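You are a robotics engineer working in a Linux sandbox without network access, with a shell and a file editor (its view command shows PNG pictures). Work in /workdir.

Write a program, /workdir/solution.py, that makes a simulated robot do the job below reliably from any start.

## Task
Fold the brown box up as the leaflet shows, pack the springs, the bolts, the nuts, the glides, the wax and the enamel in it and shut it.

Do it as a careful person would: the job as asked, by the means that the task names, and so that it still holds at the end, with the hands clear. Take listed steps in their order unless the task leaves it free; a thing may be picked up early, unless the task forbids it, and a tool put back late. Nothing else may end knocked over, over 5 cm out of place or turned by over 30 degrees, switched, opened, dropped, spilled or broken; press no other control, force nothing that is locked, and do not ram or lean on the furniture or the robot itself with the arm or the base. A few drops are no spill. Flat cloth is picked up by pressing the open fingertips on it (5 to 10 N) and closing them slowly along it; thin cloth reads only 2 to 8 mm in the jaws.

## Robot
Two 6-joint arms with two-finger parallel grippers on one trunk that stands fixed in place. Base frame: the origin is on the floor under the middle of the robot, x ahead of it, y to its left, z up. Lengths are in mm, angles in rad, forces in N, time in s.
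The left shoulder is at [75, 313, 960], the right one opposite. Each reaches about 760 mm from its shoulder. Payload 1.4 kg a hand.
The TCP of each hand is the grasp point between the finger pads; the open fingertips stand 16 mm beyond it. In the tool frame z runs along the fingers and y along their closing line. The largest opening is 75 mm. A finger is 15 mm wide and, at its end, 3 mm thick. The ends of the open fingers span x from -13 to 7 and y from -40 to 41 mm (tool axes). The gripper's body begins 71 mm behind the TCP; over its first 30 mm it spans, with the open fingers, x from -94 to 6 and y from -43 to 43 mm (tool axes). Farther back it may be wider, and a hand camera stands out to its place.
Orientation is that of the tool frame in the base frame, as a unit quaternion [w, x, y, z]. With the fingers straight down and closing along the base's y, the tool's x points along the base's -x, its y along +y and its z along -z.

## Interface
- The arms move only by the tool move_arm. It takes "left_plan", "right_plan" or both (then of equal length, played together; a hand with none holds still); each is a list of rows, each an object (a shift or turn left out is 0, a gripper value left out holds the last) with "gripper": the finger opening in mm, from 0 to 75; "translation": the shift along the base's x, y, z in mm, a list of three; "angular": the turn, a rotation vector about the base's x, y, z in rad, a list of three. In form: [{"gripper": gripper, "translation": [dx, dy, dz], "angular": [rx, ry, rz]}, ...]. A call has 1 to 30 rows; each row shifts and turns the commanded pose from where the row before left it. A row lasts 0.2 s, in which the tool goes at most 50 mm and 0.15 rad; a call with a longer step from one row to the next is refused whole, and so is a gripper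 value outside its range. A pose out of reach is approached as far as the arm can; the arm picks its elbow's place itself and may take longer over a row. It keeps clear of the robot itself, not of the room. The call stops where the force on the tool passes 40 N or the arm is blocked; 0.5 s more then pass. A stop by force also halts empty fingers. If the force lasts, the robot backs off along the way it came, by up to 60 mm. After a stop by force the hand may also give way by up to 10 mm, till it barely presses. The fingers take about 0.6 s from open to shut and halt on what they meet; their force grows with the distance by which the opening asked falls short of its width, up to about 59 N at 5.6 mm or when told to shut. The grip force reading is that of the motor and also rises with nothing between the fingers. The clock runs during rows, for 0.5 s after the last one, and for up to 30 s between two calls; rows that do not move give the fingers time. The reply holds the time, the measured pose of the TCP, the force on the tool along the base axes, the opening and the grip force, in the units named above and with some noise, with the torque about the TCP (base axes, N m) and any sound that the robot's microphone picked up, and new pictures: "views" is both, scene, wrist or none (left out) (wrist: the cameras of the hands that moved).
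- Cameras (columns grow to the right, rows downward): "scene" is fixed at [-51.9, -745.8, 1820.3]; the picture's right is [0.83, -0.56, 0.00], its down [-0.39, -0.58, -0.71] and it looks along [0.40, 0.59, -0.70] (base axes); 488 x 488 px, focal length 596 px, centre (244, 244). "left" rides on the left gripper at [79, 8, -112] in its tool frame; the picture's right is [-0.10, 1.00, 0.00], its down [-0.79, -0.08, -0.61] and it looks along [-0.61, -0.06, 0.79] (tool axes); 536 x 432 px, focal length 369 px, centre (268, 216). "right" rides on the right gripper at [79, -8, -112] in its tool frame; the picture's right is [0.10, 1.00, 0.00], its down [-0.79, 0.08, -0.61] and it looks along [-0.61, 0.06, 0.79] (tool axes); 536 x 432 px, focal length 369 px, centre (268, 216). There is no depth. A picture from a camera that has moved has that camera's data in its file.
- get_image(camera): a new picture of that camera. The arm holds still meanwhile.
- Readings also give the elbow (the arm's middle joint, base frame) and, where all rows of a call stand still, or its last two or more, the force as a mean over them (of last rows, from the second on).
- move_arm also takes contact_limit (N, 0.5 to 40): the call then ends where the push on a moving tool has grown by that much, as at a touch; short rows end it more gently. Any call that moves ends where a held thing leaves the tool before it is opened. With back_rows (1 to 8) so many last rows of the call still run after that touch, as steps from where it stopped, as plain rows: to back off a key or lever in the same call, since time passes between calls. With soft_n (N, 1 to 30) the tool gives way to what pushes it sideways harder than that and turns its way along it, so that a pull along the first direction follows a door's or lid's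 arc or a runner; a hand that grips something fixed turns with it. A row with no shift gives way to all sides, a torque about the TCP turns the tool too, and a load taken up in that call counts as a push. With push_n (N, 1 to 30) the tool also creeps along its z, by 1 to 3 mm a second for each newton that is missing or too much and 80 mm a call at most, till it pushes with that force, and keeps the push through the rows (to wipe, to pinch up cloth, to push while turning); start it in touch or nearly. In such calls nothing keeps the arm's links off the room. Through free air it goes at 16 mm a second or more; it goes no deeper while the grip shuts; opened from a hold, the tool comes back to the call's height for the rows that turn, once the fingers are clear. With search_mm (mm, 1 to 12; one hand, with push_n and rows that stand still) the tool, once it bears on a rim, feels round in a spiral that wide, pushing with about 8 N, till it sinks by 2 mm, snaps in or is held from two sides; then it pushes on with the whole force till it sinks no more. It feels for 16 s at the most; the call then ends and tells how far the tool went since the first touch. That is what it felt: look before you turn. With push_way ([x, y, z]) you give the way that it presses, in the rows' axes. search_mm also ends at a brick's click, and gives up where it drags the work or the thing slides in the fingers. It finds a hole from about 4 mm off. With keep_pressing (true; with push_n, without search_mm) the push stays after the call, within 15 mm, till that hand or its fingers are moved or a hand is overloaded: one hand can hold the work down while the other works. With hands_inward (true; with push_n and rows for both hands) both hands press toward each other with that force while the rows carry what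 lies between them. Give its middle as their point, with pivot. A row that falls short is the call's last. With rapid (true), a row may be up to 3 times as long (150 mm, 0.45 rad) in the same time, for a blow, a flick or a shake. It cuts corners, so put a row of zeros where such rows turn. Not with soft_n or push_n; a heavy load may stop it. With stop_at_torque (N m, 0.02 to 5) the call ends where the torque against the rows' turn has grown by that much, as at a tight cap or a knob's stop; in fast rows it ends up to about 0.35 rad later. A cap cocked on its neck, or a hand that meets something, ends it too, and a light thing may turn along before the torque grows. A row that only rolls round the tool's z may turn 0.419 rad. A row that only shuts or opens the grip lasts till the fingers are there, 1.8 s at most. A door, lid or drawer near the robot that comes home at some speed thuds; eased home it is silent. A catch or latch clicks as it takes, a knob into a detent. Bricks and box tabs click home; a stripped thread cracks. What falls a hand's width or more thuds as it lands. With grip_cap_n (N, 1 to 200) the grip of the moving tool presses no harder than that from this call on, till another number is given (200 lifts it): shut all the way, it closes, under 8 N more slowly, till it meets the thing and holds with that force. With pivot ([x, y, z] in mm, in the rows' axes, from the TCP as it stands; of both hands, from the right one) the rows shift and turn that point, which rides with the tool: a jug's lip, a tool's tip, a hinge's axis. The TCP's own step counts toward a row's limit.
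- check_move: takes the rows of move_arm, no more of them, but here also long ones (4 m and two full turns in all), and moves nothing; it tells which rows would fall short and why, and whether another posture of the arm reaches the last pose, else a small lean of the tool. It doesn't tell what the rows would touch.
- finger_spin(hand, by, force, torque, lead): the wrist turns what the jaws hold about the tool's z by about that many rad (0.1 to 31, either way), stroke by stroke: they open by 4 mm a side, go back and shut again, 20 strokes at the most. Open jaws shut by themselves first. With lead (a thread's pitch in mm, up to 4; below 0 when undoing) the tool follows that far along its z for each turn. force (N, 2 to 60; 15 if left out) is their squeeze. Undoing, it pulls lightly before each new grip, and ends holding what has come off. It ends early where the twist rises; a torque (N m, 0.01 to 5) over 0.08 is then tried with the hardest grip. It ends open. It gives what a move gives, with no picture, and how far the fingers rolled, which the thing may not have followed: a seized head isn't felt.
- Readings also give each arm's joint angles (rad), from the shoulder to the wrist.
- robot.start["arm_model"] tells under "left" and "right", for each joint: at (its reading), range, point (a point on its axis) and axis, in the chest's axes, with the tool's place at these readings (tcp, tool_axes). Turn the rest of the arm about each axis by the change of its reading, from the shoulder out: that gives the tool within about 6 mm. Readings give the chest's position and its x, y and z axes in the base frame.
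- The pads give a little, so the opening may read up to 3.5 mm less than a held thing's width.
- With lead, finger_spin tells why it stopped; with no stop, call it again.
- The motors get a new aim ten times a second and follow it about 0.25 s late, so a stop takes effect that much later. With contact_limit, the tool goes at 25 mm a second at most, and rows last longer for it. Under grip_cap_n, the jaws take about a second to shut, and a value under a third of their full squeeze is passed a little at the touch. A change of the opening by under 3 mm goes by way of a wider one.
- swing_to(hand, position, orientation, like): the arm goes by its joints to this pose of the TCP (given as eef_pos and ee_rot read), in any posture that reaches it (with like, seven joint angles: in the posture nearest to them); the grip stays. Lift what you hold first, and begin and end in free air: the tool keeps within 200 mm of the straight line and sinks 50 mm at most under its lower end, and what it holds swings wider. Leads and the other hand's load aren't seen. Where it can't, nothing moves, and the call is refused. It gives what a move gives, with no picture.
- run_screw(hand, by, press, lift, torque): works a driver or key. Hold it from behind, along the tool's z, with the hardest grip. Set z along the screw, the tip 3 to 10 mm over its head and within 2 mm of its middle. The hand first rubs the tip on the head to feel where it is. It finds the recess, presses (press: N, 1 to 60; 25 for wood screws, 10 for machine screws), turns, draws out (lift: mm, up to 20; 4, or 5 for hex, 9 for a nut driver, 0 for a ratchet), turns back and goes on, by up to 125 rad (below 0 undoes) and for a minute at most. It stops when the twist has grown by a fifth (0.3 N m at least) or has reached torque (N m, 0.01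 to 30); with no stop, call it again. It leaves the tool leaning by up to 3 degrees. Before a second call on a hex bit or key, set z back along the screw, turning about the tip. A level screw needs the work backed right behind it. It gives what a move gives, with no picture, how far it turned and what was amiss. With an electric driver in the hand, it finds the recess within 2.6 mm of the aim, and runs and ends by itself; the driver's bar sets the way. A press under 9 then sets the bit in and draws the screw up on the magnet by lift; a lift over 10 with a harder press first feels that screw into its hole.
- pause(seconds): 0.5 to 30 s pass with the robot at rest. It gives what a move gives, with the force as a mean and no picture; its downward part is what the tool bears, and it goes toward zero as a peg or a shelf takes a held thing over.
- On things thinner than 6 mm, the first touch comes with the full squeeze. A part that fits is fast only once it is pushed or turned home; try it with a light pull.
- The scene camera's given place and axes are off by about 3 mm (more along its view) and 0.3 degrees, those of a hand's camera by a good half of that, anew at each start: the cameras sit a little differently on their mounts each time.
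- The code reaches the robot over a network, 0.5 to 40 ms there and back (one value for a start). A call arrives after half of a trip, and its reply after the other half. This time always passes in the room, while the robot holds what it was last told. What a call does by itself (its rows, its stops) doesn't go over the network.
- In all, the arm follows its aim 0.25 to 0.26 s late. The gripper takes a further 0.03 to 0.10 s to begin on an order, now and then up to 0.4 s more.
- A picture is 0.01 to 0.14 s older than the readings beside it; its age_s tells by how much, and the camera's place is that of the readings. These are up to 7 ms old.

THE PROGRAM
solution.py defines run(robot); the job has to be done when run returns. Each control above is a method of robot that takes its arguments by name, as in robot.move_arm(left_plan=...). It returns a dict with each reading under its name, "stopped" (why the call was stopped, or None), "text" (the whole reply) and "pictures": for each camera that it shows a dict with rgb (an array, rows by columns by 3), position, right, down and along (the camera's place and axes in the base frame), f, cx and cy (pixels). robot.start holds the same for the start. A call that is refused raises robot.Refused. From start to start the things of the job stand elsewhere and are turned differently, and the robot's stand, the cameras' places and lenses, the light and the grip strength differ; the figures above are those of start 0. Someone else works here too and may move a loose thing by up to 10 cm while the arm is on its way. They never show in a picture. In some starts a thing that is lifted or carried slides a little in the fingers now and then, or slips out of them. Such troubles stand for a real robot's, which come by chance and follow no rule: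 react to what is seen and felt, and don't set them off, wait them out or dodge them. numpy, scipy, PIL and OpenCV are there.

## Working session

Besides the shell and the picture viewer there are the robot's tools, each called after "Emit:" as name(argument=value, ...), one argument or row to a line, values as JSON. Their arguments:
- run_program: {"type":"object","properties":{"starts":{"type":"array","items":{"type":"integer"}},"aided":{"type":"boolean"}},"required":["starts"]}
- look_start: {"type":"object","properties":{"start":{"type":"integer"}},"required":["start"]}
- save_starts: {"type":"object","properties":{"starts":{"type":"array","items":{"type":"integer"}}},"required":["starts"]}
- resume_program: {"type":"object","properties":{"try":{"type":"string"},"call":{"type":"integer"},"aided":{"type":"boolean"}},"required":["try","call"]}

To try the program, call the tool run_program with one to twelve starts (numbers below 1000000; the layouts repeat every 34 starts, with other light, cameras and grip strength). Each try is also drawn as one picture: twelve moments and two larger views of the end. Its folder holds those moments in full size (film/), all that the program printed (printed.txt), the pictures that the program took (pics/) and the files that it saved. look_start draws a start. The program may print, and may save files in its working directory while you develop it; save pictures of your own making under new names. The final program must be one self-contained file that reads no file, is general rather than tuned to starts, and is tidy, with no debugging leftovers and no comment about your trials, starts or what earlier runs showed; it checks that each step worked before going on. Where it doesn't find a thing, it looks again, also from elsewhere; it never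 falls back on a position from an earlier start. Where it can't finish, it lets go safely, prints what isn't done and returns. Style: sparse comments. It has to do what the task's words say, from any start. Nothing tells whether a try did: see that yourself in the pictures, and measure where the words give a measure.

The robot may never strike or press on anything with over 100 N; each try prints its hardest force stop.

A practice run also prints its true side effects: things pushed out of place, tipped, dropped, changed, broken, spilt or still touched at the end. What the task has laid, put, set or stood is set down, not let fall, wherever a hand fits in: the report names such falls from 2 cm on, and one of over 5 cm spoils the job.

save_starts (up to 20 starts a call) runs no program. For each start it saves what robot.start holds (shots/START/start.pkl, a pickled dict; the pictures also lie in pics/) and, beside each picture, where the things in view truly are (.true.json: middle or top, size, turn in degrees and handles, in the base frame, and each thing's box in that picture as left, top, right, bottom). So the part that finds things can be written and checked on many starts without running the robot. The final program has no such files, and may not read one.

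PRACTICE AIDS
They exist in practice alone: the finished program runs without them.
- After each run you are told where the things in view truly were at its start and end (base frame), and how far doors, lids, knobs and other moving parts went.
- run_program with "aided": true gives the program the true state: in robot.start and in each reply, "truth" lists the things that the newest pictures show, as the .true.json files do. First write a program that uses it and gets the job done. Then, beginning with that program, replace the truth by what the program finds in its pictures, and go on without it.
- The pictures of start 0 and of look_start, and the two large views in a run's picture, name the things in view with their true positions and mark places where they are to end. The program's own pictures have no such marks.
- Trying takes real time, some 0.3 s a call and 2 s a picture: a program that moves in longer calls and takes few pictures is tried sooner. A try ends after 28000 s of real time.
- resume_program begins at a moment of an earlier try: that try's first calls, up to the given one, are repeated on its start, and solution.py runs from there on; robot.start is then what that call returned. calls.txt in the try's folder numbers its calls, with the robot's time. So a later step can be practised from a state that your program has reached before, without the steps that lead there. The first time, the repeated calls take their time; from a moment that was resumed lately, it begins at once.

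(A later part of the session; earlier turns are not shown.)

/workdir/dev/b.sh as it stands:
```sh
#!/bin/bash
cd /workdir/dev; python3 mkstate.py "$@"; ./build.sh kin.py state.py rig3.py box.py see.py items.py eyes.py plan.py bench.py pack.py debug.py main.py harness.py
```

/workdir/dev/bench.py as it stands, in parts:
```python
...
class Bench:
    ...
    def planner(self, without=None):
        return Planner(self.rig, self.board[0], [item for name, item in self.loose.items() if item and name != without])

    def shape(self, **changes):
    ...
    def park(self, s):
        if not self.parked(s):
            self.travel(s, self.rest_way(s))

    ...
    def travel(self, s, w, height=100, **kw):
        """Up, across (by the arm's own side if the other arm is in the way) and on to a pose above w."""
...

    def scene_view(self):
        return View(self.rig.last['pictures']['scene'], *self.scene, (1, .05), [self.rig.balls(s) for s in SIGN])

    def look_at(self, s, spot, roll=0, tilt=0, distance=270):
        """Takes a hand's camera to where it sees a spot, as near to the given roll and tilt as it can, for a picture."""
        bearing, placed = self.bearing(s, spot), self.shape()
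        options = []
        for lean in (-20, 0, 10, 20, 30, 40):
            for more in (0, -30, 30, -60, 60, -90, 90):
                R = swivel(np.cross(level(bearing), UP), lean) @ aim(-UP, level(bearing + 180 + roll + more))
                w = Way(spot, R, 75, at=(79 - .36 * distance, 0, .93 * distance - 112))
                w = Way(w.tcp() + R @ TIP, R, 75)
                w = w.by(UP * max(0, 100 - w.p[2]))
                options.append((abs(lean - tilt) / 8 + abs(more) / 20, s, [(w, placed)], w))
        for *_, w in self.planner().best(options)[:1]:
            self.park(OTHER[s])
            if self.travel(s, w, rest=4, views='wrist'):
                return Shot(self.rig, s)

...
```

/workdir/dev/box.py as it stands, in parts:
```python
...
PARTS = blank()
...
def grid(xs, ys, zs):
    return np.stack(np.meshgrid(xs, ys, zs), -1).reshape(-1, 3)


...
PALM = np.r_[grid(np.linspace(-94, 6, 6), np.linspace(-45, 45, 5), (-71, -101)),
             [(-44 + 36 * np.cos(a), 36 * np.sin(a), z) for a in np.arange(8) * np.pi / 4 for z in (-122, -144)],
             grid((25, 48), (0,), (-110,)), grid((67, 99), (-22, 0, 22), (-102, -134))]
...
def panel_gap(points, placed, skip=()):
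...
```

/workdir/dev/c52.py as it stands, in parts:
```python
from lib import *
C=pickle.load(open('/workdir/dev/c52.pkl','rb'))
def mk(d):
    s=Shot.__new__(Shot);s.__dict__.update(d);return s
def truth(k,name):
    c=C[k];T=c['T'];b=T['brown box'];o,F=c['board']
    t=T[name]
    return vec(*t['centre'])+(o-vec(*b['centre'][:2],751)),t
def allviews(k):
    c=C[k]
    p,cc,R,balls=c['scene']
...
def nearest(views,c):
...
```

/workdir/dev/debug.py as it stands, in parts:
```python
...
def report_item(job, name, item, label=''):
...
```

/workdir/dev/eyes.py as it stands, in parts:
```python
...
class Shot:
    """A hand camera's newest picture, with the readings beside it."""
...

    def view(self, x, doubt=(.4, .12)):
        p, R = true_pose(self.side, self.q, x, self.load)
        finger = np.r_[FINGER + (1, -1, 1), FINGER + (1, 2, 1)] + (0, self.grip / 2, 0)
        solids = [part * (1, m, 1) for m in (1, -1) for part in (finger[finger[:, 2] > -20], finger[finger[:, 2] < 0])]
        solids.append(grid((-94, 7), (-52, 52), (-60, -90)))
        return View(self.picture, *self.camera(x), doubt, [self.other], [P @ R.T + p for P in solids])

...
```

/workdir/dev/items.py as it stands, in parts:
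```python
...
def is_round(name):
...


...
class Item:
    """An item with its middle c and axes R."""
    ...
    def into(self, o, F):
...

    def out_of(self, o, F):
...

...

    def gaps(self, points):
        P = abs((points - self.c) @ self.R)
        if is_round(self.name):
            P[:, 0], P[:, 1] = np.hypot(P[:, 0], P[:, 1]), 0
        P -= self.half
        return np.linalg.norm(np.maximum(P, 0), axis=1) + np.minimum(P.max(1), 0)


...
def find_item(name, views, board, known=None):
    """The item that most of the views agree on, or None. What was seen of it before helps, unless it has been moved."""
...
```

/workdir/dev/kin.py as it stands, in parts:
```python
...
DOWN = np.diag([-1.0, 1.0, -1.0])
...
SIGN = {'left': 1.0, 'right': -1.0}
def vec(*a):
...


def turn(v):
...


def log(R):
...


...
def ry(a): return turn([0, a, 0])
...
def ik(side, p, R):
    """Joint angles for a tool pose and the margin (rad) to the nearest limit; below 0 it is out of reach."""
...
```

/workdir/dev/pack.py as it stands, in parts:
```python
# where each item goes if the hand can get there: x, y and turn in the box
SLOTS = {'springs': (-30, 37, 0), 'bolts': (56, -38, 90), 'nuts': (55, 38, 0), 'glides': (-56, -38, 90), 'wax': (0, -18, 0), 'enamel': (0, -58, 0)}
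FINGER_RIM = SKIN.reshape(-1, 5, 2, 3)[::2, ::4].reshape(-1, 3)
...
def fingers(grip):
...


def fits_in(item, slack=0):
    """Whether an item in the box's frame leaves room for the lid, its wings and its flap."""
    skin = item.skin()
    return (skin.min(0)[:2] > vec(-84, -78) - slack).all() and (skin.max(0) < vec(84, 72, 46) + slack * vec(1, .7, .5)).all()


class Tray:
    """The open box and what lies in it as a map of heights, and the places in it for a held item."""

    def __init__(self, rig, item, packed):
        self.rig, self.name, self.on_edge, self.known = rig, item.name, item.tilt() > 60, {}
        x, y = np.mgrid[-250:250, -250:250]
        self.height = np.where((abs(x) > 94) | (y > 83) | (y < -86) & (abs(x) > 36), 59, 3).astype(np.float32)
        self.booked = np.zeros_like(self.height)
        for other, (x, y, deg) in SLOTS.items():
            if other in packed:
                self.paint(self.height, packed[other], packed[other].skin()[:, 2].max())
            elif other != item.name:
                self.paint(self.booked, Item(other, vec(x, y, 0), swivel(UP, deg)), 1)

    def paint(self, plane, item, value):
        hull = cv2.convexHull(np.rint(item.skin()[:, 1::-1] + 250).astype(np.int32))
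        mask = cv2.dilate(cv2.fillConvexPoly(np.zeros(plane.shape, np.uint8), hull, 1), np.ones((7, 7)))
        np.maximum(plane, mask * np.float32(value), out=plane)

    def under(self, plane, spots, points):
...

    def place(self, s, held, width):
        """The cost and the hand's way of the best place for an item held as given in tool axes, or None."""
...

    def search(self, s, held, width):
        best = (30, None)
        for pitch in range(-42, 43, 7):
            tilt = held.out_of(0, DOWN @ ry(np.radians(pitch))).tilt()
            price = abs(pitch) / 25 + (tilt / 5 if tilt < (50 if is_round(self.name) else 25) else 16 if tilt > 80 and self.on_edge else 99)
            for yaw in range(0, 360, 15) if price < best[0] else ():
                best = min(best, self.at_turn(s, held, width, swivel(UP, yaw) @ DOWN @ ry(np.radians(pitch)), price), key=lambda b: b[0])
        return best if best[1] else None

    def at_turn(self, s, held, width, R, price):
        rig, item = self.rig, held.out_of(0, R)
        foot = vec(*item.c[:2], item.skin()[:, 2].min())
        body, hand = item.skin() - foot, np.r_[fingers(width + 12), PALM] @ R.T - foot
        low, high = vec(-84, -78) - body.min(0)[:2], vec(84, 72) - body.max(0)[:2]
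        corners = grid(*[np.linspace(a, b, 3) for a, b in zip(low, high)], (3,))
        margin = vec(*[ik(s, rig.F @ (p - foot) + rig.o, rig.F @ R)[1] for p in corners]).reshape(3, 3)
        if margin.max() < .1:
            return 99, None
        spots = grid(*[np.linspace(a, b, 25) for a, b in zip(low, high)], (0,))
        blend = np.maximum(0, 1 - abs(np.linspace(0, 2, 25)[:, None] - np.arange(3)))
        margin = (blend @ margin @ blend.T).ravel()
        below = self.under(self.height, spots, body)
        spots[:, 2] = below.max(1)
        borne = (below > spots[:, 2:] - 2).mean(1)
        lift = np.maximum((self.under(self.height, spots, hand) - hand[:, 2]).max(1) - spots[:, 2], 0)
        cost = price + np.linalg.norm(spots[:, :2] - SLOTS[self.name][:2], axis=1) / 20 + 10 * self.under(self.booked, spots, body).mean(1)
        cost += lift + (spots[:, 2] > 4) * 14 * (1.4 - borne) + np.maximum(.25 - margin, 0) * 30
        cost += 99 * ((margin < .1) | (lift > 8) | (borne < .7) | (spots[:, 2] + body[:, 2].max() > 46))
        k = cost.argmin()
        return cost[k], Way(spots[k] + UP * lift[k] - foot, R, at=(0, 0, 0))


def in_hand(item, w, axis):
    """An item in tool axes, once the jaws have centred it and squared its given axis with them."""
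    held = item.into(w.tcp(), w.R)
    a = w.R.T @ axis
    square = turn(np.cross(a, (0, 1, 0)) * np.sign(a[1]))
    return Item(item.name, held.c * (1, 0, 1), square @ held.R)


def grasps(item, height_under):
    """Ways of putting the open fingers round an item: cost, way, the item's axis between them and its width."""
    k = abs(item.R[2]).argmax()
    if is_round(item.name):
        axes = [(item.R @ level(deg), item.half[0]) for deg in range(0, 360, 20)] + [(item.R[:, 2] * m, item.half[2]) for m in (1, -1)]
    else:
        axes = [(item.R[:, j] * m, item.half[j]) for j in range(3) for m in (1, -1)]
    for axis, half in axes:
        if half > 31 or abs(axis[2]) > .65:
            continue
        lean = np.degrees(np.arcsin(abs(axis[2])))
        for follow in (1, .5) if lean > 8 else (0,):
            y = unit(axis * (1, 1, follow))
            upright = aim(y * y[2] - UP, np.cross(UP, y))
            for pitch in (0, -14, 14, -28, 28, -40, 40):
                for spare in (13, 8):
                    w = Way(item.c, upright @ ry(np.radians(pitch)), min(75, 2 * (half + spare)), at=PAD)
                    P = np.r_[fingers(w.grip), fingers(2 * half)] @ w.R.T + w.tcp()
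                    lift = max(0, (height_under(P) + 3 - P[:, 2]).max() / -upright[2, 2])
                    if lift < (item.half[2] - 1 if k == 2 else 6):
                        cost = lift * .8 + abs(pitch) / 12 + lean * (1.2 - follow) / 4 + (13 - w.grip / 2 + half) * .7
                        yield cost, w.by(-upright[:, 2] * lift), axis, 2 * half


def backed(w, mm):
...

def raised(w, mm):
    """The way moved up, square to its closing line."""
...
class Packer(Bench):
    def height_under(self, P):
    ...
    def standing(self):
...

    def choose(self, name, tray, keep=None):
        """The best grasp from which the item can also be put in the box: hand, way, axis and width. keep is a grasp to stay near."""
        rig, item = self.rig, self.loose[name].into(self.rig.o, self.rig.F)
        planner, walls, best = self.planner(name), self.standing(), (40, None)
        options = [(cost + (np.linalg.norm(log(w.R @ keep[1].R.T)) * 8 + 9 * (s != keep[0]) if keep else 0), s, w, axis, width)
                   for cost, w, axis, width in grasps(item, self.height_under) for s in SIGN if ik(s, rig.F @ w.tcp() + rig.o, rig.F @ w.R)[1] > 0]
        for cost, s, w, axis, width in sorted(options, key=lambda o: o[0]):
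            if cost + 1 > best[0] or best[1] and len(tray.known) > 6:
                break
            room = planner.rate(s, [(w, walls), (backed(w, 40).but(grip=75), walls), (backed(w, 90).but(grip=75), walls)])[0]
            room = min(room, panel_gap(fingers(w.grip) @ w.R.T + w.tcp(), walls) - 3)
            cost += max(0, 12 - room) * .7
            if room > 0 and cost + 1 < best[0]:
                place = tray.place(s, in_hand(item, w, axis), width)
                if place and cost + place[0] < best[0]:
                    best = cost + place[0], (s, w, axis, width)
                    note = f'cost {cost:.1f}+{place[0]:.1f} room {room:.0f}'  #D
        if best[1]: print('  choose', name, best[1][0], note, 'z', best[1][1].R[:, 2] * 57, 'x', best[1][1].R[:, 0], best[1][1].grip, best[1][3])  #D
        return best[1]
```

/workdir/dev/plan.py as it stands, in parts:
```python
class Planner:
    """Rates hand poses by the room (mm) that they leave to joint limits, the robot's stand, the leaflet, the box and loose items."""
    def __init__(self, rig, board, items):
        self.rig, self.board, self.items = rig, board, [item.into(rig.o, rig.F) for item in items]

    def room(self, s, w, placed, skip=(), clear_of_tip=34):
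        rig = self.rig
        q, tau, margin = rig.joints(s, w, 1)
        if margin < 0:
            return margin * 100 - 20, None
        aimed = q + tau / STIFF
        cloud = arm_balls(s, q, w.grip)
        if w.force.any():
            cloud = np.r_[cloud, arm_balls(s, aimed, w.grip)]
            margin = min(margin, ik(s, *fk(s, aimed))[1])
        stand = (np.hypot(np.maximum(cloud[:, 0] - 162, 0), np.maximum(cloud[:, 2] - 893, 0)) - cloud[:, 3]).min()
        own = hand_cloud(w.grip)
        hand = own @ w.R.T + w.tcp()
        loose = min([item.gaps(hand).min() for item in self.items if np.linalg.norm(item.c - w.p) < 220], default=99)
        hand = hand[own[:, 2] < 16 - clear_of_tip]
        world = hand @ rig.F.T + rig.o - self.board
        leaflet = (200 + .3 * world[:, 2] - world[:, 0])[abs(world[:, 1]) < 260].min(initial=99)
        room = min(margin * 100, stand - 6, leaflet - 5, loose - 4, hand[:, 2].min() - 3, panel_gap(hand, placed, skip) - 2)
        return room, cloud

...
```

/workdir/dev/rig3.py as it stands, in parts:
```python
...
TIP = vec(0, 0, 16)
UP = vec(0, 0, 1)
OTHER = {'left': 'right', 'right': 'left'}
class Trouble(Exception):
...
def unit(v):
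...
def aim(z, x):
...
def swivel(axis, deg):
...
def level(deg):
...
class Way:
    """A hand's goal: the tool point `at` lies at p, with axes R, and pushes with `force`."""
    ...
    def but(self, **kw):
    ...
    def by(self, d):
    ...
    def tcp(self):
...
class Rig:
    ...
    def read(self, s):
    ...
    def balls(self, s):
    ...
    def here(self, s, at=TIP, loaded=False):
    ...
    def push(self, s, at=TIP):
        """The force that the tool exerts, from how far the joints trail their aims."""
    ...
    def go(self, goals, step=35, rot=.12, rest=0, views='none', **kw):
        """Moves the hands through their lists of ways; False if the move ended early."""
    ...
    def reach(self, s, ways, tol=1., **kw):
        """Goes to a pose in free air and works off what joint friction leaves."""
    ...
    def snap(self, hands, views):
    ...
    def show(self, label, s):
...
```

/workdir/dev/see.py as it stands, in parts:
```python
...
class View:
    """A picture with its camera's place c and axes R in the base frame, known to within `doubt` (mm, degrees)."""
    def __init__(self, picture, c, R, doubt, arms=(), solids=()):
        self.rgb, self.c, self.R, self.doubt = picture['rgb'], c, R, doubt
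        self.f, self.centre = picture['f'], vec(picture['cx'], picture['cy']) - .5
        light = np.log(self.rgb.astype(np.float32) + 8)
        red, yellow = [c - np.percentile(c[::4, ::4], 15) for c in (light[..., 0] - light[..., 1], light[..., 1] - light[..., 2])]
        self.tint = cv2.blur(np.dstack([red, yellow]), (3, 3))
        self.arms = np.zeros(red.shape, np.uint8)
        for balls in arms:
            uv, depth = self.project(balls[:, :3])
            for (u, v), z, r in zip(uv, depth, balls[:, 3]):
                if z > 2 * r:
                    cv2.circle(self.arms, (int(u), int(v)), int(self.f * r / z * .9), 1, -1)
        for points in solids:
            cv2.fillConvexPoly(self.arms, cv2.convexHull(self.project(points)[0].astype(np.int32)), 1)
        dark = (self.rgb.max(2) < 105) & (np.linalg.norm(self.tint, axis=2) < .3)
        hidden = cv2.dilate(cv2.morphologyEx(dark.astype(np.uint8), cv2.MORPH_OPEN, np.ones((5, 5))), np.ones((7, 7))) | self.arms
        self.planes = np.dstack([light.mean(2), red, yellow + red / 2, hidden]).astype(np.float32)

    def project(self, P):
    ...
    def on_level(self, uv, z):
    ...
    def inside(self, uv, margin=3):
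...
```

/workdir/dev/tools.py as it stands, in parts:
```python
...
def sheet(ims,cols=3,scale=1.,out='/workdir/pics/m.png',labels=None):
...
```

View /workdir/pics/m.png

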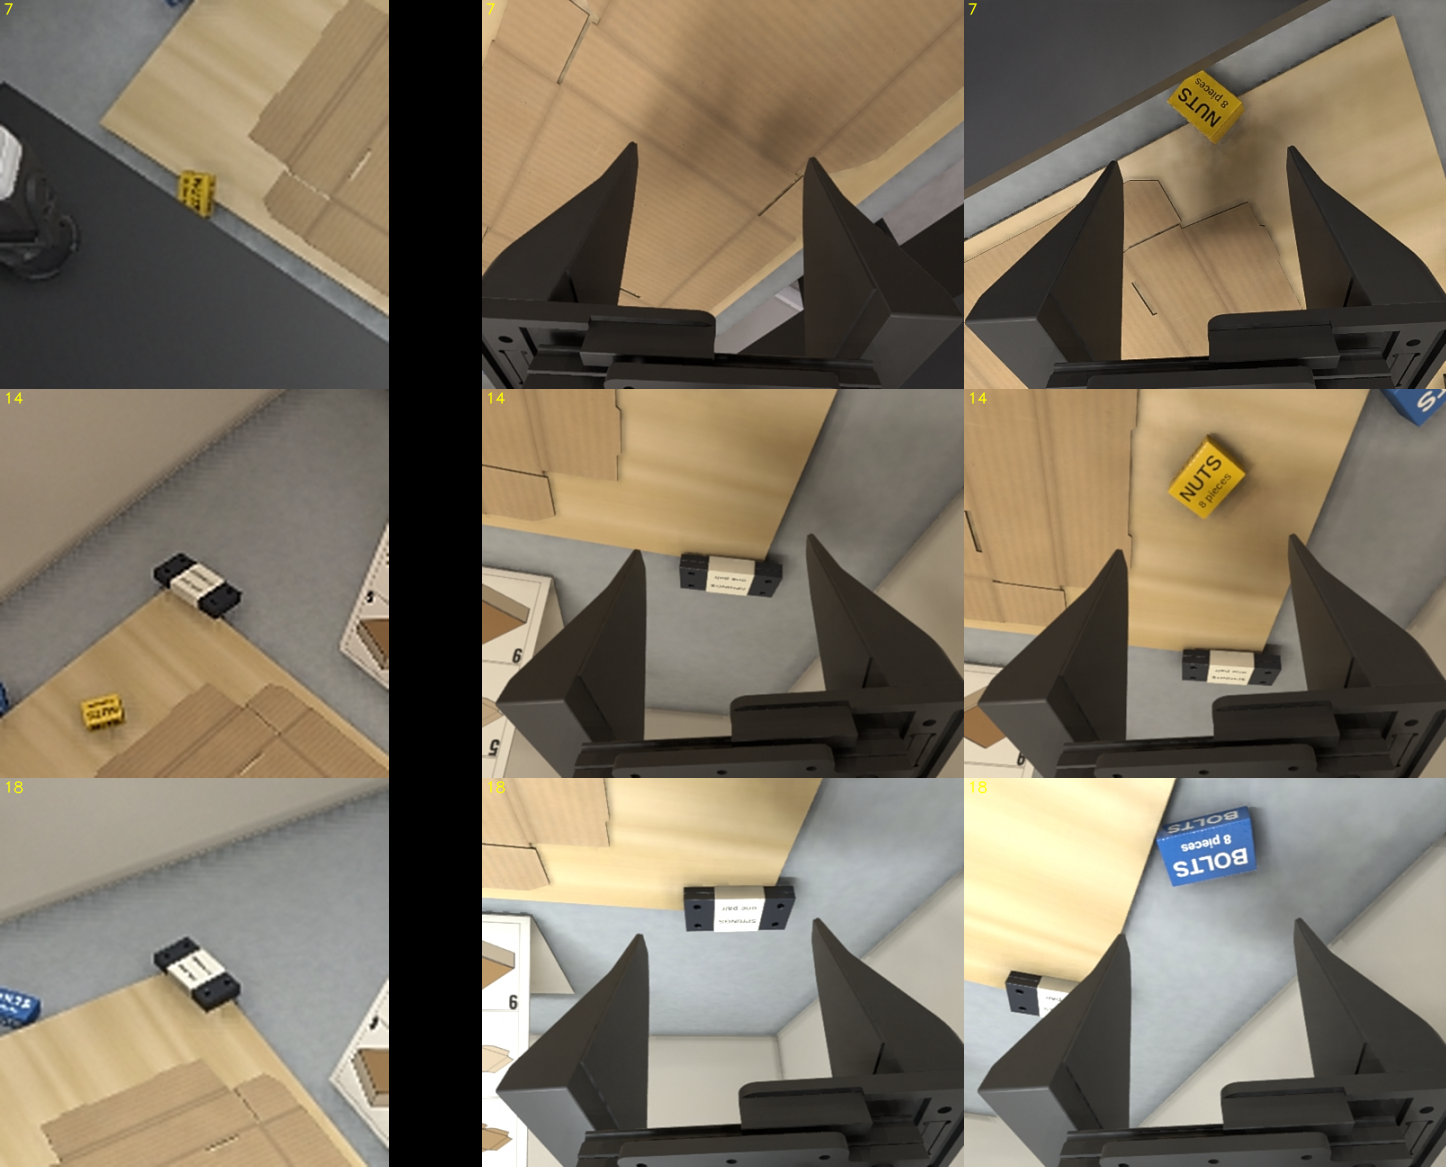

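```bash
cd /workdir/dev; cat > t25.py <<'EOF'
from c52 import *
k=7;V,W=allviews(k);c,t=truth(k,'nuts');v=nearest(W,c)
print(v.c,c,C[k]['board'][0])
for u in (100,200,300):
    col=v.rgb[:230,u].astype(int);g=abs(np.diff(col,axis=0)).sum(1)
    for r in np.flatnonzero(g>14):
        print(u,r,col[r],col[r+1],[v.on_level(np.array([[u,r+.5]]),z)[0,0].round() for z in (893,880,860,800,740)])
ims=[]
for kk in (7,2,3):
  for d in C[kk]['sur']['left']+C[kk]['sur']['right']:
    w=mk(d).view(C[kk]['cal'][d['side']]);uv,z=w.project(vec(160,w.c[1],820))
    if z>50 and w.inside(uv,20) and uv[1]<330: ims.append(w.rgb);print(kk,w.c)
sheet(ims[:6],3,.7)
EOF
python3 t25.py
```

```text
[170.7 264.9 998.9] [177.1 252.8 759. ] [354.1  42.8 751. ]
100 166 [84 76 66] [122 119 112] [np.float64(164.0), np.float64(163.0), np.float64(162.0), np.float64(158.0), np.float64(154.0)]
100 167 [122 119 112] [157 157 153] [np.float64(164.0), np.float64(163.0), np.float64(162.0), np.float64(158.0), np.float64(154.0)]
100 168 [157 157 153] [151 152 149] [np.float64(164.0), np.float64(164.0), np.float64(162.0), np.float64(159.0), np.float64(155.0)]
100 209 [131 132 131] [126 126 125] [np.float64(175.0), np.float64(175.0), np.float64(176.0), np.float64(178.0), np.float64(181.0)]
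100 211 [125 125 123] [94 94 92] [np.float64(175.0), np.float64(176.0), np.float64(177.0), np.float64(179.0), np.float64(182.0)]
100 212 [94 94 92] [55 52 47] [np.float64(175.0), np.float64(176.0), np.float64(177.0), np.float64(180.0), np.float64(182.0)]
100 213 [55 52 47] [58 50 37] [np.float64(176.0), np.float64(176.0), np.float64(177.0), np.float64(180.0), np.float64(183.0)]
100 214 [58 50 37] [110  95  71] [np.float64(176.0), np.float64(177.0), np.float64(178.0), np.float64(181.0), np.float64(184.0)]
100 215 [110  95  71] [208 187 152] [np.float64(176.0), np.float64(177.0), np.float64(178.0), np.float64(181.0), np.float64(184.0)]
100 216 [208 187 152] [223 198 158] [np.float64(177.0), np.float64(177.0), np.float64(178.0), np.float64(182.0), np.float64(185.0)]
200 99 [85 82 78] [78 73 66] [np.float64(161.0), np.float64(160.0), np.float64(158.0), np.float64(153.0), np.float64(147.0)]
200 100 [78 73 66] [74 66 56] [np.float64(161.0), np.float64(160.0), np.float64(158.0), np.float64(153.0), np.float64(148.0)]
200 112 [74 68 60] [111 107 102] [np.float64(164.0), np.float64(163.0), np.float64(162.0), np.float64(158.0), np.float64(155.0)]
200 113 [111 107 102] [128 127 123] [np.float64(164.0), np.float64(164.0), np.float64(162.0), np.float64(159.0), np.float64(155.0)]
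200 114 [128 127 123] [122 122 118] [np.float64(165.0), np.float64(164.0), np.float64(163.0), np.float64(159.0), np.float64(156.0)]
200 152 [106 106 104] [101 101  99] [np.float64(174.0), np.float64(174.0), np.float64(175.0), np.float64(176.0), np.float64(178.0)]
200 157 [89 88 87] [82 82 80] [np.float64(175.0), np.float64(175.0), np.float64(176.0), np.float64(179.0), np.float64(181.0)]
200 158 [82 82 80] [74 74 72] [np.float64(175.0), np.float64(176.0), np.float64(177.0), np.float64(179.0), np.float64(182.0)]
200 159 [74 74 72] [67 65 62] [np.float64(175.0), np.float64(176.0), np.float64(177.0), np.float64(180.0), np.float64(182.0)]
200 161 [72 66 58] [85 74 56] [np.float64(176.0), np.float64(177.0), np.float64(178.0), np.float64(181.0), np.float64(184.0)]
200 162 [85 74 56] [155 137 109] [np.float64(176.0), np.float64(177.0), np.float64(178.0), np.float64(181.0), np.float64(184.0)]
200 163 [155 137 109] [185 164 130] [np.float64(176.0), np.float64(177.0), np.float64(178.0), np.float64(182.0), np.float64(185.0)]
200 195 [165 146 114] [152 133 103] [np.float64(185.0), np.float64(186.0), np.float64(189.0), np.float64(197.0), np.float64(205.0)]
200 198 [149 131 101] [161 143 115] [np.float64(186.0), np.float64(187.0), np.float64(190.0), np.float64(199.0), np.float64(207.0)]
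200 199 [161 143 115] [69 50 23] [np.float64(186.0), np.float64(188.0), np.float64(191.0), np.float64(199.0), np.float64(208.0)]
200 200 [69 50 23] [154 131 102] [np.float64(186.0), np.float64(188.0), np.float64(191.0), np.float64(200.0), np.float64(208.0)]
200 201 [154 131 102] [147 122  90] [np.float64(186.0), np.float64(188.0), np.float64(191.0), np.float64(200.0), np.float64(209.0)]
300 45 [75 71 64] [72 65 55] [np.float64(162.0), np.float64(160.0), np.float64(159.0), np.float64(154.0), np.float64(148.0)]
300 57 [71 63 54] [94 89 80] [np.float64(164.0), np.float64(163.0), np.float64(162.0), np.float64(158.0), np.float64(155.0)]
300 58 [94 89 80] [150 147 139] [np.float64(164.0), np.float64(164.0), np.float64(162.0), np.float64(159.0), np.float64(155.0)]
300 59 [150 147 139] [143 142 135] [np.float64(165.0), np.float64(164.0), np.float64(163.0), np.float64(159.0), np.float64(156.0)]
300 61 [139 138 132] [132 131 125] [np.float64(165.0), np.float64(164.0), np.float64(163.0), np.float64(160.0), np.float64(157.0)]
300 82 [113 111 104] [108 106  99] [np.float64(170.0), np.float64(170.0), np.float64(170.0), np.float64(169.0), np.float64(169.0)]
300 85 [104 101  96] [98 96 90] [np.float64(170.0), np.float64(170.0), np.float64(170.0), np.float64(170.0), np.float64(170.0)]
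300 100 [57 56 52] [51 50 46] [np.float64(174.0), np.float64(174.0), np.float64(175.0), np.float64(177.0), np.float64(179.0)]
300 102 [53 51 47] [47 45 39] [np.float64(174.0), np.float64(175.0), np.float64(176.0), np.float64(178.0), np.float64(180.0)]
300 104 [50 44 29] [71 58 24] [np.float64(175.0), np.float64(175.0), np.float64(176.0), np.float64(179.0), np.float64(181.0)]
300 105 [71 58 24] [123 100  40] [np.float64(175.0), np.float64(176.0), np.float64(177.0), np.float64(179.0), np.float64(182.0)]
300 106 [123 100  40] [155 126  41] [np.float64(175.0), np.float64(176.0), np.float64(177.0), np.float64(180.0), np.float64(182.0)]
300 107 [155 126  41] [164 131  30] [np.float64(176.0), np.float64(176.0), np.float64(177.0), np.float64(180.0), np.float64(183.0)]
300 122 [174 139  38] [153 119  27] [np.float64(179.0), np.float64(180.0), np.float64(182.0), np.float64(187.0), np.float64(192.0)]
300 123 [153 119  27] [119  85   1] [np.float64(179.0), np.float64(181.0), np.float64(182.0), np.float64(187.0), np.float64(192.0)]
300 124 [119  85   1] [142 109  30] [np.float64(180.0), np.float64(181.0), np.float64(183.0), np.float64(188.0), np.float64(193.0)]
300 126 [146 113  36] [135 103  26] [np.float64(180.0), np.float64(181.0), np.float64(183.0), np.float64(189.0), np.float64(194.0)]
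300 135 [116  91  37] [108  86  43] [np.float64(182.0), np.float64(184.0), np.float64(186.0), np.float64(193.0), np.float64(199.0)]
300 136 [108  86  43] [91 73 41] [np.float64(183.0), np.float64(184.0), np.float64(186.0), np.float64(193.0), np.float64(200.0)]
300 138 [91 76 51] [98 83 62] [np.float64(183.0), np.float64(185.0), np.float64(187.0), np.float64(194.0), np.float64(201.0)]
300 147 [91 78 58] [87 73 52] [np.float64(185.0), np.float64(187.0), np.float64(190.0), np.float64(198.0), np.float64(207.0)]
300 160 [98 80 55] [103  86  60] [np.float64(189.0), np.float64(191.0), np.float64(194.0), np.float64(205.0), np.float64(215.0)]
300 221 [105  87  63] [98 81 58] [np.float64(205.0), np.float64(210.0), np.float64(216.0), np.float64(236.0), np.float64(256.0)]
300 226 [95 81 60] [88 75 55] [np.float64(207.0), np.float64(211.0), np.float64(218.0), np.float64(239.0), np.float64(259.0)]
300 227 [88 75 55] [94 81 62] [np.float64(207.0), np.float64(212.0), np.float64(219.0), np.float64(239.0), np.float64(260.0)]
300 228 [94 81 62] [64 52 34] [np.float64(207.0), np.float64(212.0), np.float64(219.0), np.float64(240.0), np.float64(261.0)]Traceback (most recent call last):
  File "/workdir/dev/t25.py", line 13, in <module>
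    sheet(ims[:6],3,.7)
    ~~~~~^^^^^^^^^^^^^^
  File "/workdir/dev/tools.py", line 18, in sheet
    h=max(i.shape[0] for i in ims);w=max(i.shape[1] for i in ims)
ValueError: max() iterable argument is empty
```

View /workdir/pics/m.png

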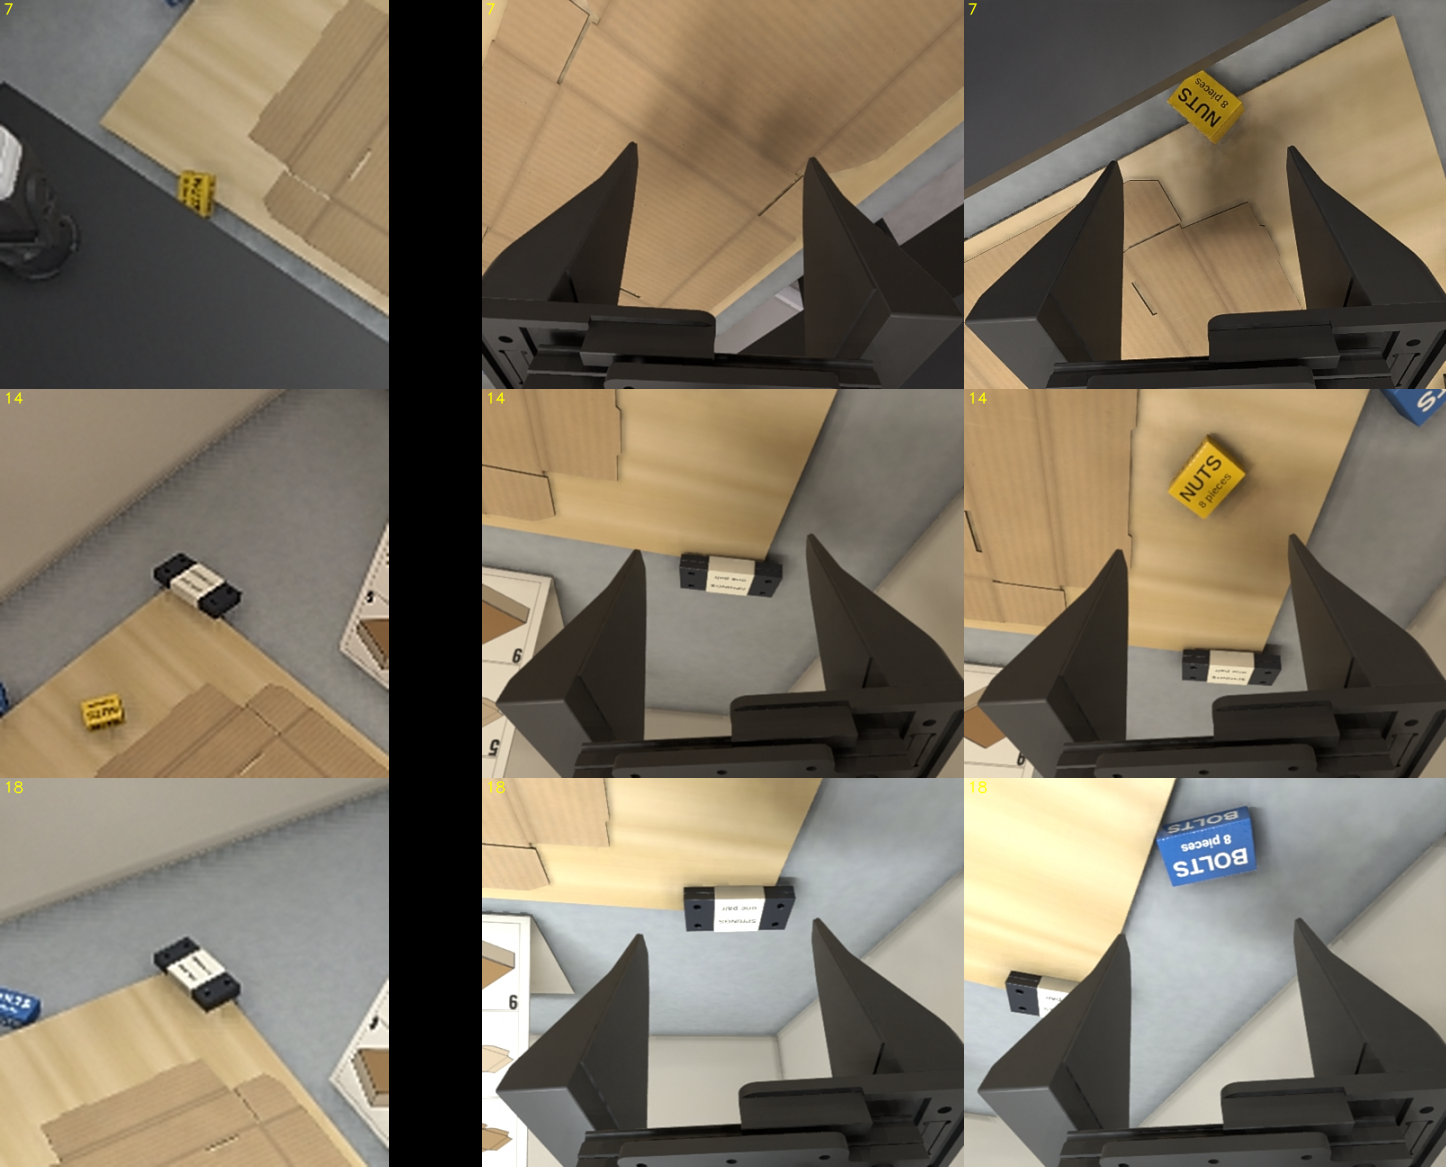

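```bash
cd /workdir/dev; python3 - <<'EOF'
s=open('plan.py').read()
s=s.replace("stand = (np.hypot(np.maximum(cloud[:, 0] - 162, 0), np.maximum(cloud[:, 2] - 893, 0)) - cloud[:, 3]).min()",
"stand = (np.hypot(np.maximum(cloud[:, 0] - 162, 0), np.maximum(cloud[:, 2] - 893, 0)) - cloud[:, 3])[cloud[:, 2] > 815].min()")
open('plan.py','w').write(s)
s=open('eyes.py').read()
s=s.replace("def view(self, x, doubt=(.4, .12)):","def view(self, x, doubt=(.4, .12), screens=()):").replace("[P @ R.T + p for P in solids])","[P @ R.T + p for P in solids] + list(screens))")
open('eyes.py','w').write(s)
s=open('see.py').read()
s=s.replace("""        for points in solids:
            cv2.fillConvexPoly(self.arms, cv2.convexHull(self.project(points)[0].astype(np.int32)), 1)
""","""        for points in solids:
            uv, depth = self.project(points)
            if depth.min() > 20:
                cv2.fillConvexPoly(self.arms, cv2.convexHull(uv.astype(np.int32)), 1)
""")
open('see.py','w').write(s)
s=open('bench.py').read()
s=s.replace("""        return Planner(self.rig, self.board[0], [item for name, item in self.loose.items() if item and name != without])
""","""        items = {**{name: item.into(self.rig.o, self.rig.F) for name, item in self.loose.items() if item}, **self.packed}
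        return Planner(self.rig, self.board[0], [item for name, item in items.items() if name != without])
""")
s=s.replace("""    def scene_view(self):
        return View(self.rig.last['pictures']['scene'], *self.scene, (1, .05), [self.rig.balls(s) for s in SIGN])
""","""    def scene_view(self, screens=()):
        return View(self.rig.last['pictures']['scene'], *self.scene, (1, .05), [self.rig.balls(s) for s in SIGN], screens)
""")
s=s.replace("def look_at(self, s, spot, roll=0, tilt=0, distance=270):","def look_at(self, s, spot, roll=0, tilt=0, at=(-18, 0, 139)):").replace("w = Way(spot, R, 75, at=(79 - .36 * distance, 0, .93 * distance - 112))","w = Way(spot, R, 75, at=at)")
open('bench.py','w').write(s)
s=open('plan.py').read()
s=s.replace("self.rig, self.board, self.items = rig, board, [item.into(rig.o, rig.F) for item in items]","self.rig, self.board, self.items = rig, board, items")
open('plan.py','w').write(s)

s=open('items.py').read()
s=s.replace('''    def gaps(self, points):''','''    def toppled(self):
        """The item once it has tipped from its lowest edge onto a face."""
        skin, k = self.skin(), 2 if self.tilt() < 60 else abs(self.R[2]).argmax()
        up = self.R[:, k] * np.sign(self.R[2, k])
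        Q = turn(np.cross(up, UP) * np.arccos(min(up[2], 1)) / max(np.hypot(*up[:2]), 1e-6) * (k == 2 or not is_round(self.name)))
        foot = skin[skin[:, 2].argmin()]
        return Item(self.name, Q @ (self.c - foot) + foot, Q @ self.R)

    def gaps(self, points):''')
open('items.py','w').write(s)

s=open('pack.py').read()
s=s.replace("SLOTS = {'springs': (-30, 37, 0), 'bolts': (56, -38, 90), 'nuts': (55, 38, 0), 'glides': (-56, -38, 90), 'wax': (0, -18, 0), 'enamel': (0, -58, 0)}",
"SLOTS = {'springs': (52, 20, 90), 'bolts': (-54, 47, 0), 'nuts': (1, 50, 90), 'glides': (-54, -3, 0), 'wax': (12, -55, 0), 'enamel': (-50, -58, 0)}\nROOM = vec(-84, -78, 0), vec(84, 72, 46)")
s=s.replace('''def fits_in(item, slack=0):
    """Whether an item in the box's frame leaves room for the lid, its wings and its flap."""
    skin = item.skin()
    return (skin.min(0)[:2] > vec(-84, -78) - slack).all() and (skin.max(0) < vec(84, 72, 46) + slack * vec(1, .7, .5)).all()
''','''def fits_in(item):
    """Whether an item in the box's frame leaves room for the lid, its wings and its flap."""
    skin = item.skin()
    return (skin.min(0) > ROOM[0] - (8, 11, 20)).all() and (skin.max(0) < ROOM[1] + (8, 7, 5)).all()
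''')
s=s.replace("def __init__(self, rig, item, packed):","def __init__(self, rig, item, packed, margin=3):")
s=s.replace("""                self.paint(self.height, packed[other], packed[other].skin()[:, 2].max())
""","""                self.paint(self.height, packed[other], packed[other].skin()[:, 2].max(), margin)
                self.paint(self.booked, packed[other], .7, margin + 4)
""").replace("swivel(UP, deg)), 1)","swivel(UP, deg)), 1, 4)").replace("def paint(self, plane, item, value):","def paint(self, plane, item, value, margin):").replace("hull, 1), np.ones((7, 7)))","hull, 1), cv2.getStructuringElement(cv2.MORPH_ELLIPSE, (2 * margin + 1,) * 2))")
a=s.index("    def search(");b=s.index("def in_hand")
s=s[:a]+'''    def search(self, s, held, width):
        best = (45, None)
        for pitch in sorted(range(-42, 43, 7), key=lambda deg: held.out_of(0, DOWN @ ry(np.radians(deg))).tilt()):
            R = DOWN @ ry(np.radians(pitch))
            item = held.out_of(0, R)
            tilt, fall = item.tilt(), item.c[2] - item.toppled().c[2]
            price = abs(pitch) / 25 + (tilt / 5 + fall / 4 if tilt < 48 and fall < 14 else 22 if tilt > 80 and self.on_edge else 99)
            for yaw in range(0, 360, 15) if price < best[0] else ():
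                best = min(best, self.at_turn(s, held, width, swivel(UP, yaw) @ R, price), key=lambda b: b[0])
        return best if best[1] else None

    def at_turn(self, s, held, width, R, price):
        rig, item = self.rig, held.out_of(0, R)
        foot = vec(*item.c[:2], item.skin()[:, 2].min())
        flat = item.toppled().skin() - foot
        body, hand = np.r_[item.skin()[::2] - foot, flat], np.r_[fingers(width + 12), PALM] @ R.T - foot
        low, high = (ROOM[0] - body.min(0))[:2], (ROOM[1] - body.max(0))[:2]
        corners = grid(*[np.linspace(a, b, 3) for a, b in zip(low, high)], (3,))
        margin = vec(*[ik(s, rig.F @ (p - foot) + rig.o, rig.F @ R)[1] for p in corners]).reshape(3, 3)
        if margin.max() < .1:
            return 99, None
        spots = grid(*[np.linspace(a, b, 25) for a, b in zip(low, high)], (0,))
        blend = np.maximum(0, 1 - abs(np.linspace(0, 2, 25)[:, None] - np.arange(3)))
        margin = (blend @ margin @ blend.T).ravel()
        below = self.under(self.height, spots, body)
        spots[:, 2] = below.max(1)
        borne = (below > spots[:, 2:] - 2).mean(1)
        lift = np.maximum((self.under(self.height, spots, hand) - hand[:, 2]).max(1) - spots[:, 2], 0)
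        cost = price + np.linalg.norm(spots[:, :2] - SLOTS[self.name][:2], axis=1) / 20 + lift + np.maximum(.25 - margin, 0) * 30
        cost += np.where(spots[:, 2] > 4, 20 * (1.35 - borne), 10 * self.under(self.booked, spots, body).mean(1))
        cost += 99 * ((margin < .1) | (lift > 6) | (borne < .75) | (spots[:, 2] + flat[:, 2].max() > ROOM[1][2]))
        k = cost.argmin()
        return cost[k], Way(spots[k] + UP * lift[k] - foot, R, at=(0, 0, 0))


'''+s[b:]
s=s.replace("for pitch in (0, -14, 14, -28, 28, -40, 40):","for pitch in (0, -14, 14, -26, 26, -34, 34, -41, 41):").replace("best = self.planner(name), self.standing(), (40, None)","best = self.planner(name), self.standing(), (60, None)")
s=s.replace("def choose(self, name, tray, keep=None):","def choose(self, name, tray, keep=None):")
s+='''
    def screens(self):
        """The upper halves of the walls, which may hide items."""
        walls = [np.c_[PARTS[name][3], np.zeros(len(PARTS[name][3]))] @ Q.T + t for name, (Q, t) in self.standing().items()]
        return [np.maximum(P, (-1e3, -1e3, 27)) @ self.rig.F.T + self.rig.o for P in walls if P[:, 2].max() > 27]

    def spot(self, name, view):
        """Notes where a view shows an item, if it does."""
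        item = find_item(name, [view], self.board, self.loose[name])
        report_item(self, name, item, 'spot')  #D
        self.loose[name] = item or self.loose[name]
        return item

    def glance(self, name, s):
        self.rig.snap([s], 'wrist')
        return self.spot(name, Shot(self.rig, s).view(self.rig.cal[s], screens=self.screens()))

    def peer(self, name, place, roll=0, tilt=0):
        """Looks for an item at a place with the nearer hand."""
        rig = self.rig
        s = 'left' if (rig.F @ place + rig.o)[1] > 0 else 'right'
        shot = self.look_at(s, place, roll, tilt, (-35, 0, 128))
        return shot and self.spot(name, shot.view(rig.cal[s], screens=self.screens()))

    def locate(self, name):
        """Looks for an item where it was, then over the whole bench."""
        rig, known = self.rig, self.loose[name]
        if known and any(self.peer(name, known.into(rig.o, rig.F).c, roll, tilt) for roll, tilt in ((30, 0), (-40, 10))):
            return
        for s in SIGN:
            self.park(s)
        rig.snap(SIGN, 'scene')
        if self.spot(name, self.scene_view(self.screens())):
            self.peer(name, self.loose[name].into(rig.o, rig.F).c)
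            return
        places = grid((-170, 0, 170), (440, 260, 80, -100, -280, -460, -620), (0,))
        start = known.into(rig.o, rig.F).c if known else vec(0, 0, 0)
        if not any(self.peer(name, place) for place in sorted(places, key=lambda p: np.linalg.norm(p - start))):
            raise Trouble(f'the {name} cannot be found')

    def lower(self, s, w, height):
        """Comes down on w in short steps; gives the height at which something bore the hand, or 0."""
        rig = self.rig
        free = rig.push(s)[2]
        for h in np.arange(0, height - 2, 6)[::-1]:
            ok = rig.go({s: raised(w, h)}, step=6, rest=2)
            above = rig.here(s, w.at, True).p[2] - w.p[2]
            rig.show(f'lower {h} free {free:.1f}', s)  #D
            if not ok or free - rig.push(s)[2] > 7 and above > h + 1:
                return above
        return 0

    def nudge(self, name):
        """Drags an item that cannot be gripped where it lies toward the middle of an arm's reach."""
        rig, item = self.rig, self.loose[name].into(self.rig.o, self.rig.F)
        s = 'left' if self.loose[name].c[1] > 0 else 'right'
        planner, walls, bearing = self.planner(name), self.standing(), self.bearing(s, item.c)
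        hand = fingers(0)

        def options():
            for course in range(0, 360, 30):
                d = level(bearing + course)
                swept = (item.skin()[::3] + np.arange(0, 101, 20)[:, None, None] * d).reshape(-1, 3)
                x, y, _ = rig.F @ (item.c + d * 90) + rig.o - (60, 300 * SIGN[s], 0)
                cost = abs(np.hypot(x, y) - 380) / 10 + max(0, 220 - x) / 5
                cost += 20 * ((self.height_under(swept) - swept[:, 2]).max() > 8 and item.tilt() < 5)
                cost += 20 * (min([other.gaps(swept).min() for other in planner.items] + [panel_gap(swept, walls)]) < 4)
                for tilt in (0, 20, -20, 30, -30, 38, 44):
                    for roll in (0, -50, 50, -95, 95):
                        R = swivel(np.cross(level(bearing), UP), tilt) @ aim(-UP, level(bearing + 180 + roll))

                        def way(mm, R=R, d=d):
                            P = (hand - TIP) @ R.T + (*(item.c + d * mm)[:2], 0)
                            return Way((*(item.c + d * mm)[:2], (np.maximum(self.height_under(P), self.height_under(P + d * 10)) + 3 - P[:, 2]).max()), R, 0)
                        first = next(mm for mm in range(-20, -140, -5) if item.gaps(hand @ R.T + way(mm).tcp()).min() > 7 or mm < -130)
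                        if first > -90:
                            yield cost + abs(tilt) / 6, s, [(way(first), walls), (way(first).by(UP * 90), walls), (way(first + 100), walls)], (way, first)
        found = planner.best(options())
        if not found or found[0][1] < 0:
            raise Trouble(f'the {name} cannot be reached')
        way, first = found[0][-1]
        print('  nudge', name, found[0][:3], way(first).p, way(first + 100).p, way(0).R[:, 2] * 57, way(0).R[:, 0])  #D
        self.park(OTHER[s])
        self.travel(s, way(first), grip_cap_n=10)
        rig.reach(s, way(first).by(UP * 30), tol=2, step=20)
        if not self.lower(s, way(first), 30):
            for mm in range(first + 25, first + 101, 25):
                rig.go({s: [way(k) for k in (mm - 17, mm - 8, mm)]}, step=5, rest=1)
                rig.show('drag', s)  #D
                if np.linalg.norm(rig.here(s).p - way(mm).p) > 16:
                    break
        now = rig.here(s)
        rig.go({s: [now.by(unit(way(first).p - way(0).p) * 8), now.by(unit(way(first).p - way(0).p) * 8 + UP * 40)]}, step=10)
        self.loose[name] = Item(name, item.c + (now.p - way(first).p) * (.8, .8, 0), item.R).out_of(rig.o, rig.F)

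    def pick(self, name, tray):
        """Grips an item and lifts it; gives the hand, the item in its axes and the width, or None."""
        rig, choice = self.rig, self.choose(name, tray)
        if not choice:
            return self.nudge(name)
        for back in (90, 40):
            for _ in range(3):
                s, w, axis, width = choice
                look = backed(w, back).but(grip=75)
                if np.linalg.norm(log(rig.here(s).R @ w.R.T)) > .3 or np.linalg.norm(rig.here(s, w.at).p - look.p) > 70:
                    self.park(OTHER[s])
                    self.travel(s, backed(w, 90).but(grip=75), grip_cap_n=25)
                rig.go({s: look}, step=20, rest=3)
                if not self.glance(name, s) and back == 90 and not self.peer(name, w.p):
                    return
                choice = self.choose(name, tray, choice)
                if not choice:
                    return
                if choice[0] == s and np.linalg.norm(choice[1].p - w.p) < 12 and np.linalg.norm(log(choice[1].R @ w.R.T)) < .3:
                    break
        s, w, axis, width = choice
        rig.reach(s, raised(w, 24), tol=1.5, step=15, grip_cap_n=25)
        held = None
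        if not self.lower(s, w, 24):
            held = in_hand(self.loose[name].into(rig.o, rig.F), rig.here(s), axis)
            rig.go({s: w.but(grip=0)}, rest=7)
            print('  grip', name, rig.last[s + '_grip_width'], width)  #D
            if -6 < rig.last[s + '_grip_width'] - width < 4:
                if rig.go({s: raised(w, 30).but(grip=0)}, step=8, rest=1) and -6 < rig.last[s + '_grip_width'] - width < 4:
                    return s, held, width
                self.lower(s, w.but(grip=0), 30)
        self.let_go(s, w.grip)

    def let_go(self, s, grip):
        rig = self.rig
        now = rig.here(s, loaded=True).but(grip=min(grip, 75))
        rig.go({s: now.but(grip=None)}, step=4)
        rig.go({s: now}, rest=4)
        rig.go({s: raised(now, 30)}, step=8)
        rig.go({s: raised(now, 30).by(UP * max(0, 45 - now.p[2]))}, step=15)

    def put(self, name, s, held, width, tray):
        """Sets the held item down in the box, or as good as it can."""
        rig, placed = self.rig, tray.place(s, held, width)
        for margin in (7, 11, 0):
            w = placed[1]
            hang = max((held.skin() - TIP) @ -R[2] for R in (rig.here(s).R, w.R)).max() if 0 else max(((TIP - held.skin()) @ R[2]).max() for R in (rig.here(s).R, w.R))
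            ok = self.travel(s, w, height=75 + hang, rest=2)
            if ok:
                self.look(s)
                ok = rig.reach(s, raised(w, 26), tol=1.5, step=15)
            if rig.slipped or rig.last[s + '_grip_width'] < width - 8:
                print(f'the {name} slipped out of the fingers')
                break
            above = self.lower(s, w, 26)
            placed = above > 9 and margin and Tray(rig, self.loose[name].into(rig.o, rig.F), self.packed, margin).place(s, held, width)
            if not placed:
                break
        now = rig.here(s, loaded=True)
        self.loose[name] = held.out_of(now.tcp(), now.R).toppled().out_of(rig.o, rig.F)
        report_item(self, name, self.loose[name], 'put')  #D
        self.let_go(s, width + 12)
        rig.go({s: rig.here(s).but(grip=75)}, rest=2) if 0 else None

    def pack(self, name):
        rig, seen = self.rig, False
        for _ in range(8):
            if not seen:
                self.locate(name)
            item = self.loose[name].into(rig.o, rig.F)
            if fits_in(item):
                self.packed[name] = item
                del self.loose[name]
                return
            tray = Tray(rig, item, self.packed)
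            got = self.pick(name, tray)
            if got:
                self.put(name, *got, tray)
            seen = got and self.glance(name, got[0])
        raise Trouble(f'the {name} did not go into the box')
'''
s=s.replace("            hang = max((held.skin() - TIP) @ -R[2] for R in (rig.here(s).R, w.R)).max() if 0 else max(((TIP - held.skin()) @ R[2]).max() for R in (rig.here(s).R, w.R))\n","            hang = max(((TIP - held.skin()) @ R[2]).max() for R in (rig.here(s).R, w.R))\n").replace("        rig.go({s: rig.here(s).but(grip=75)}, rest=2) if 0 else None\n","")
open('pack.py','w').write(s)
EOF
./b.sh
```

```text
(no output)
```

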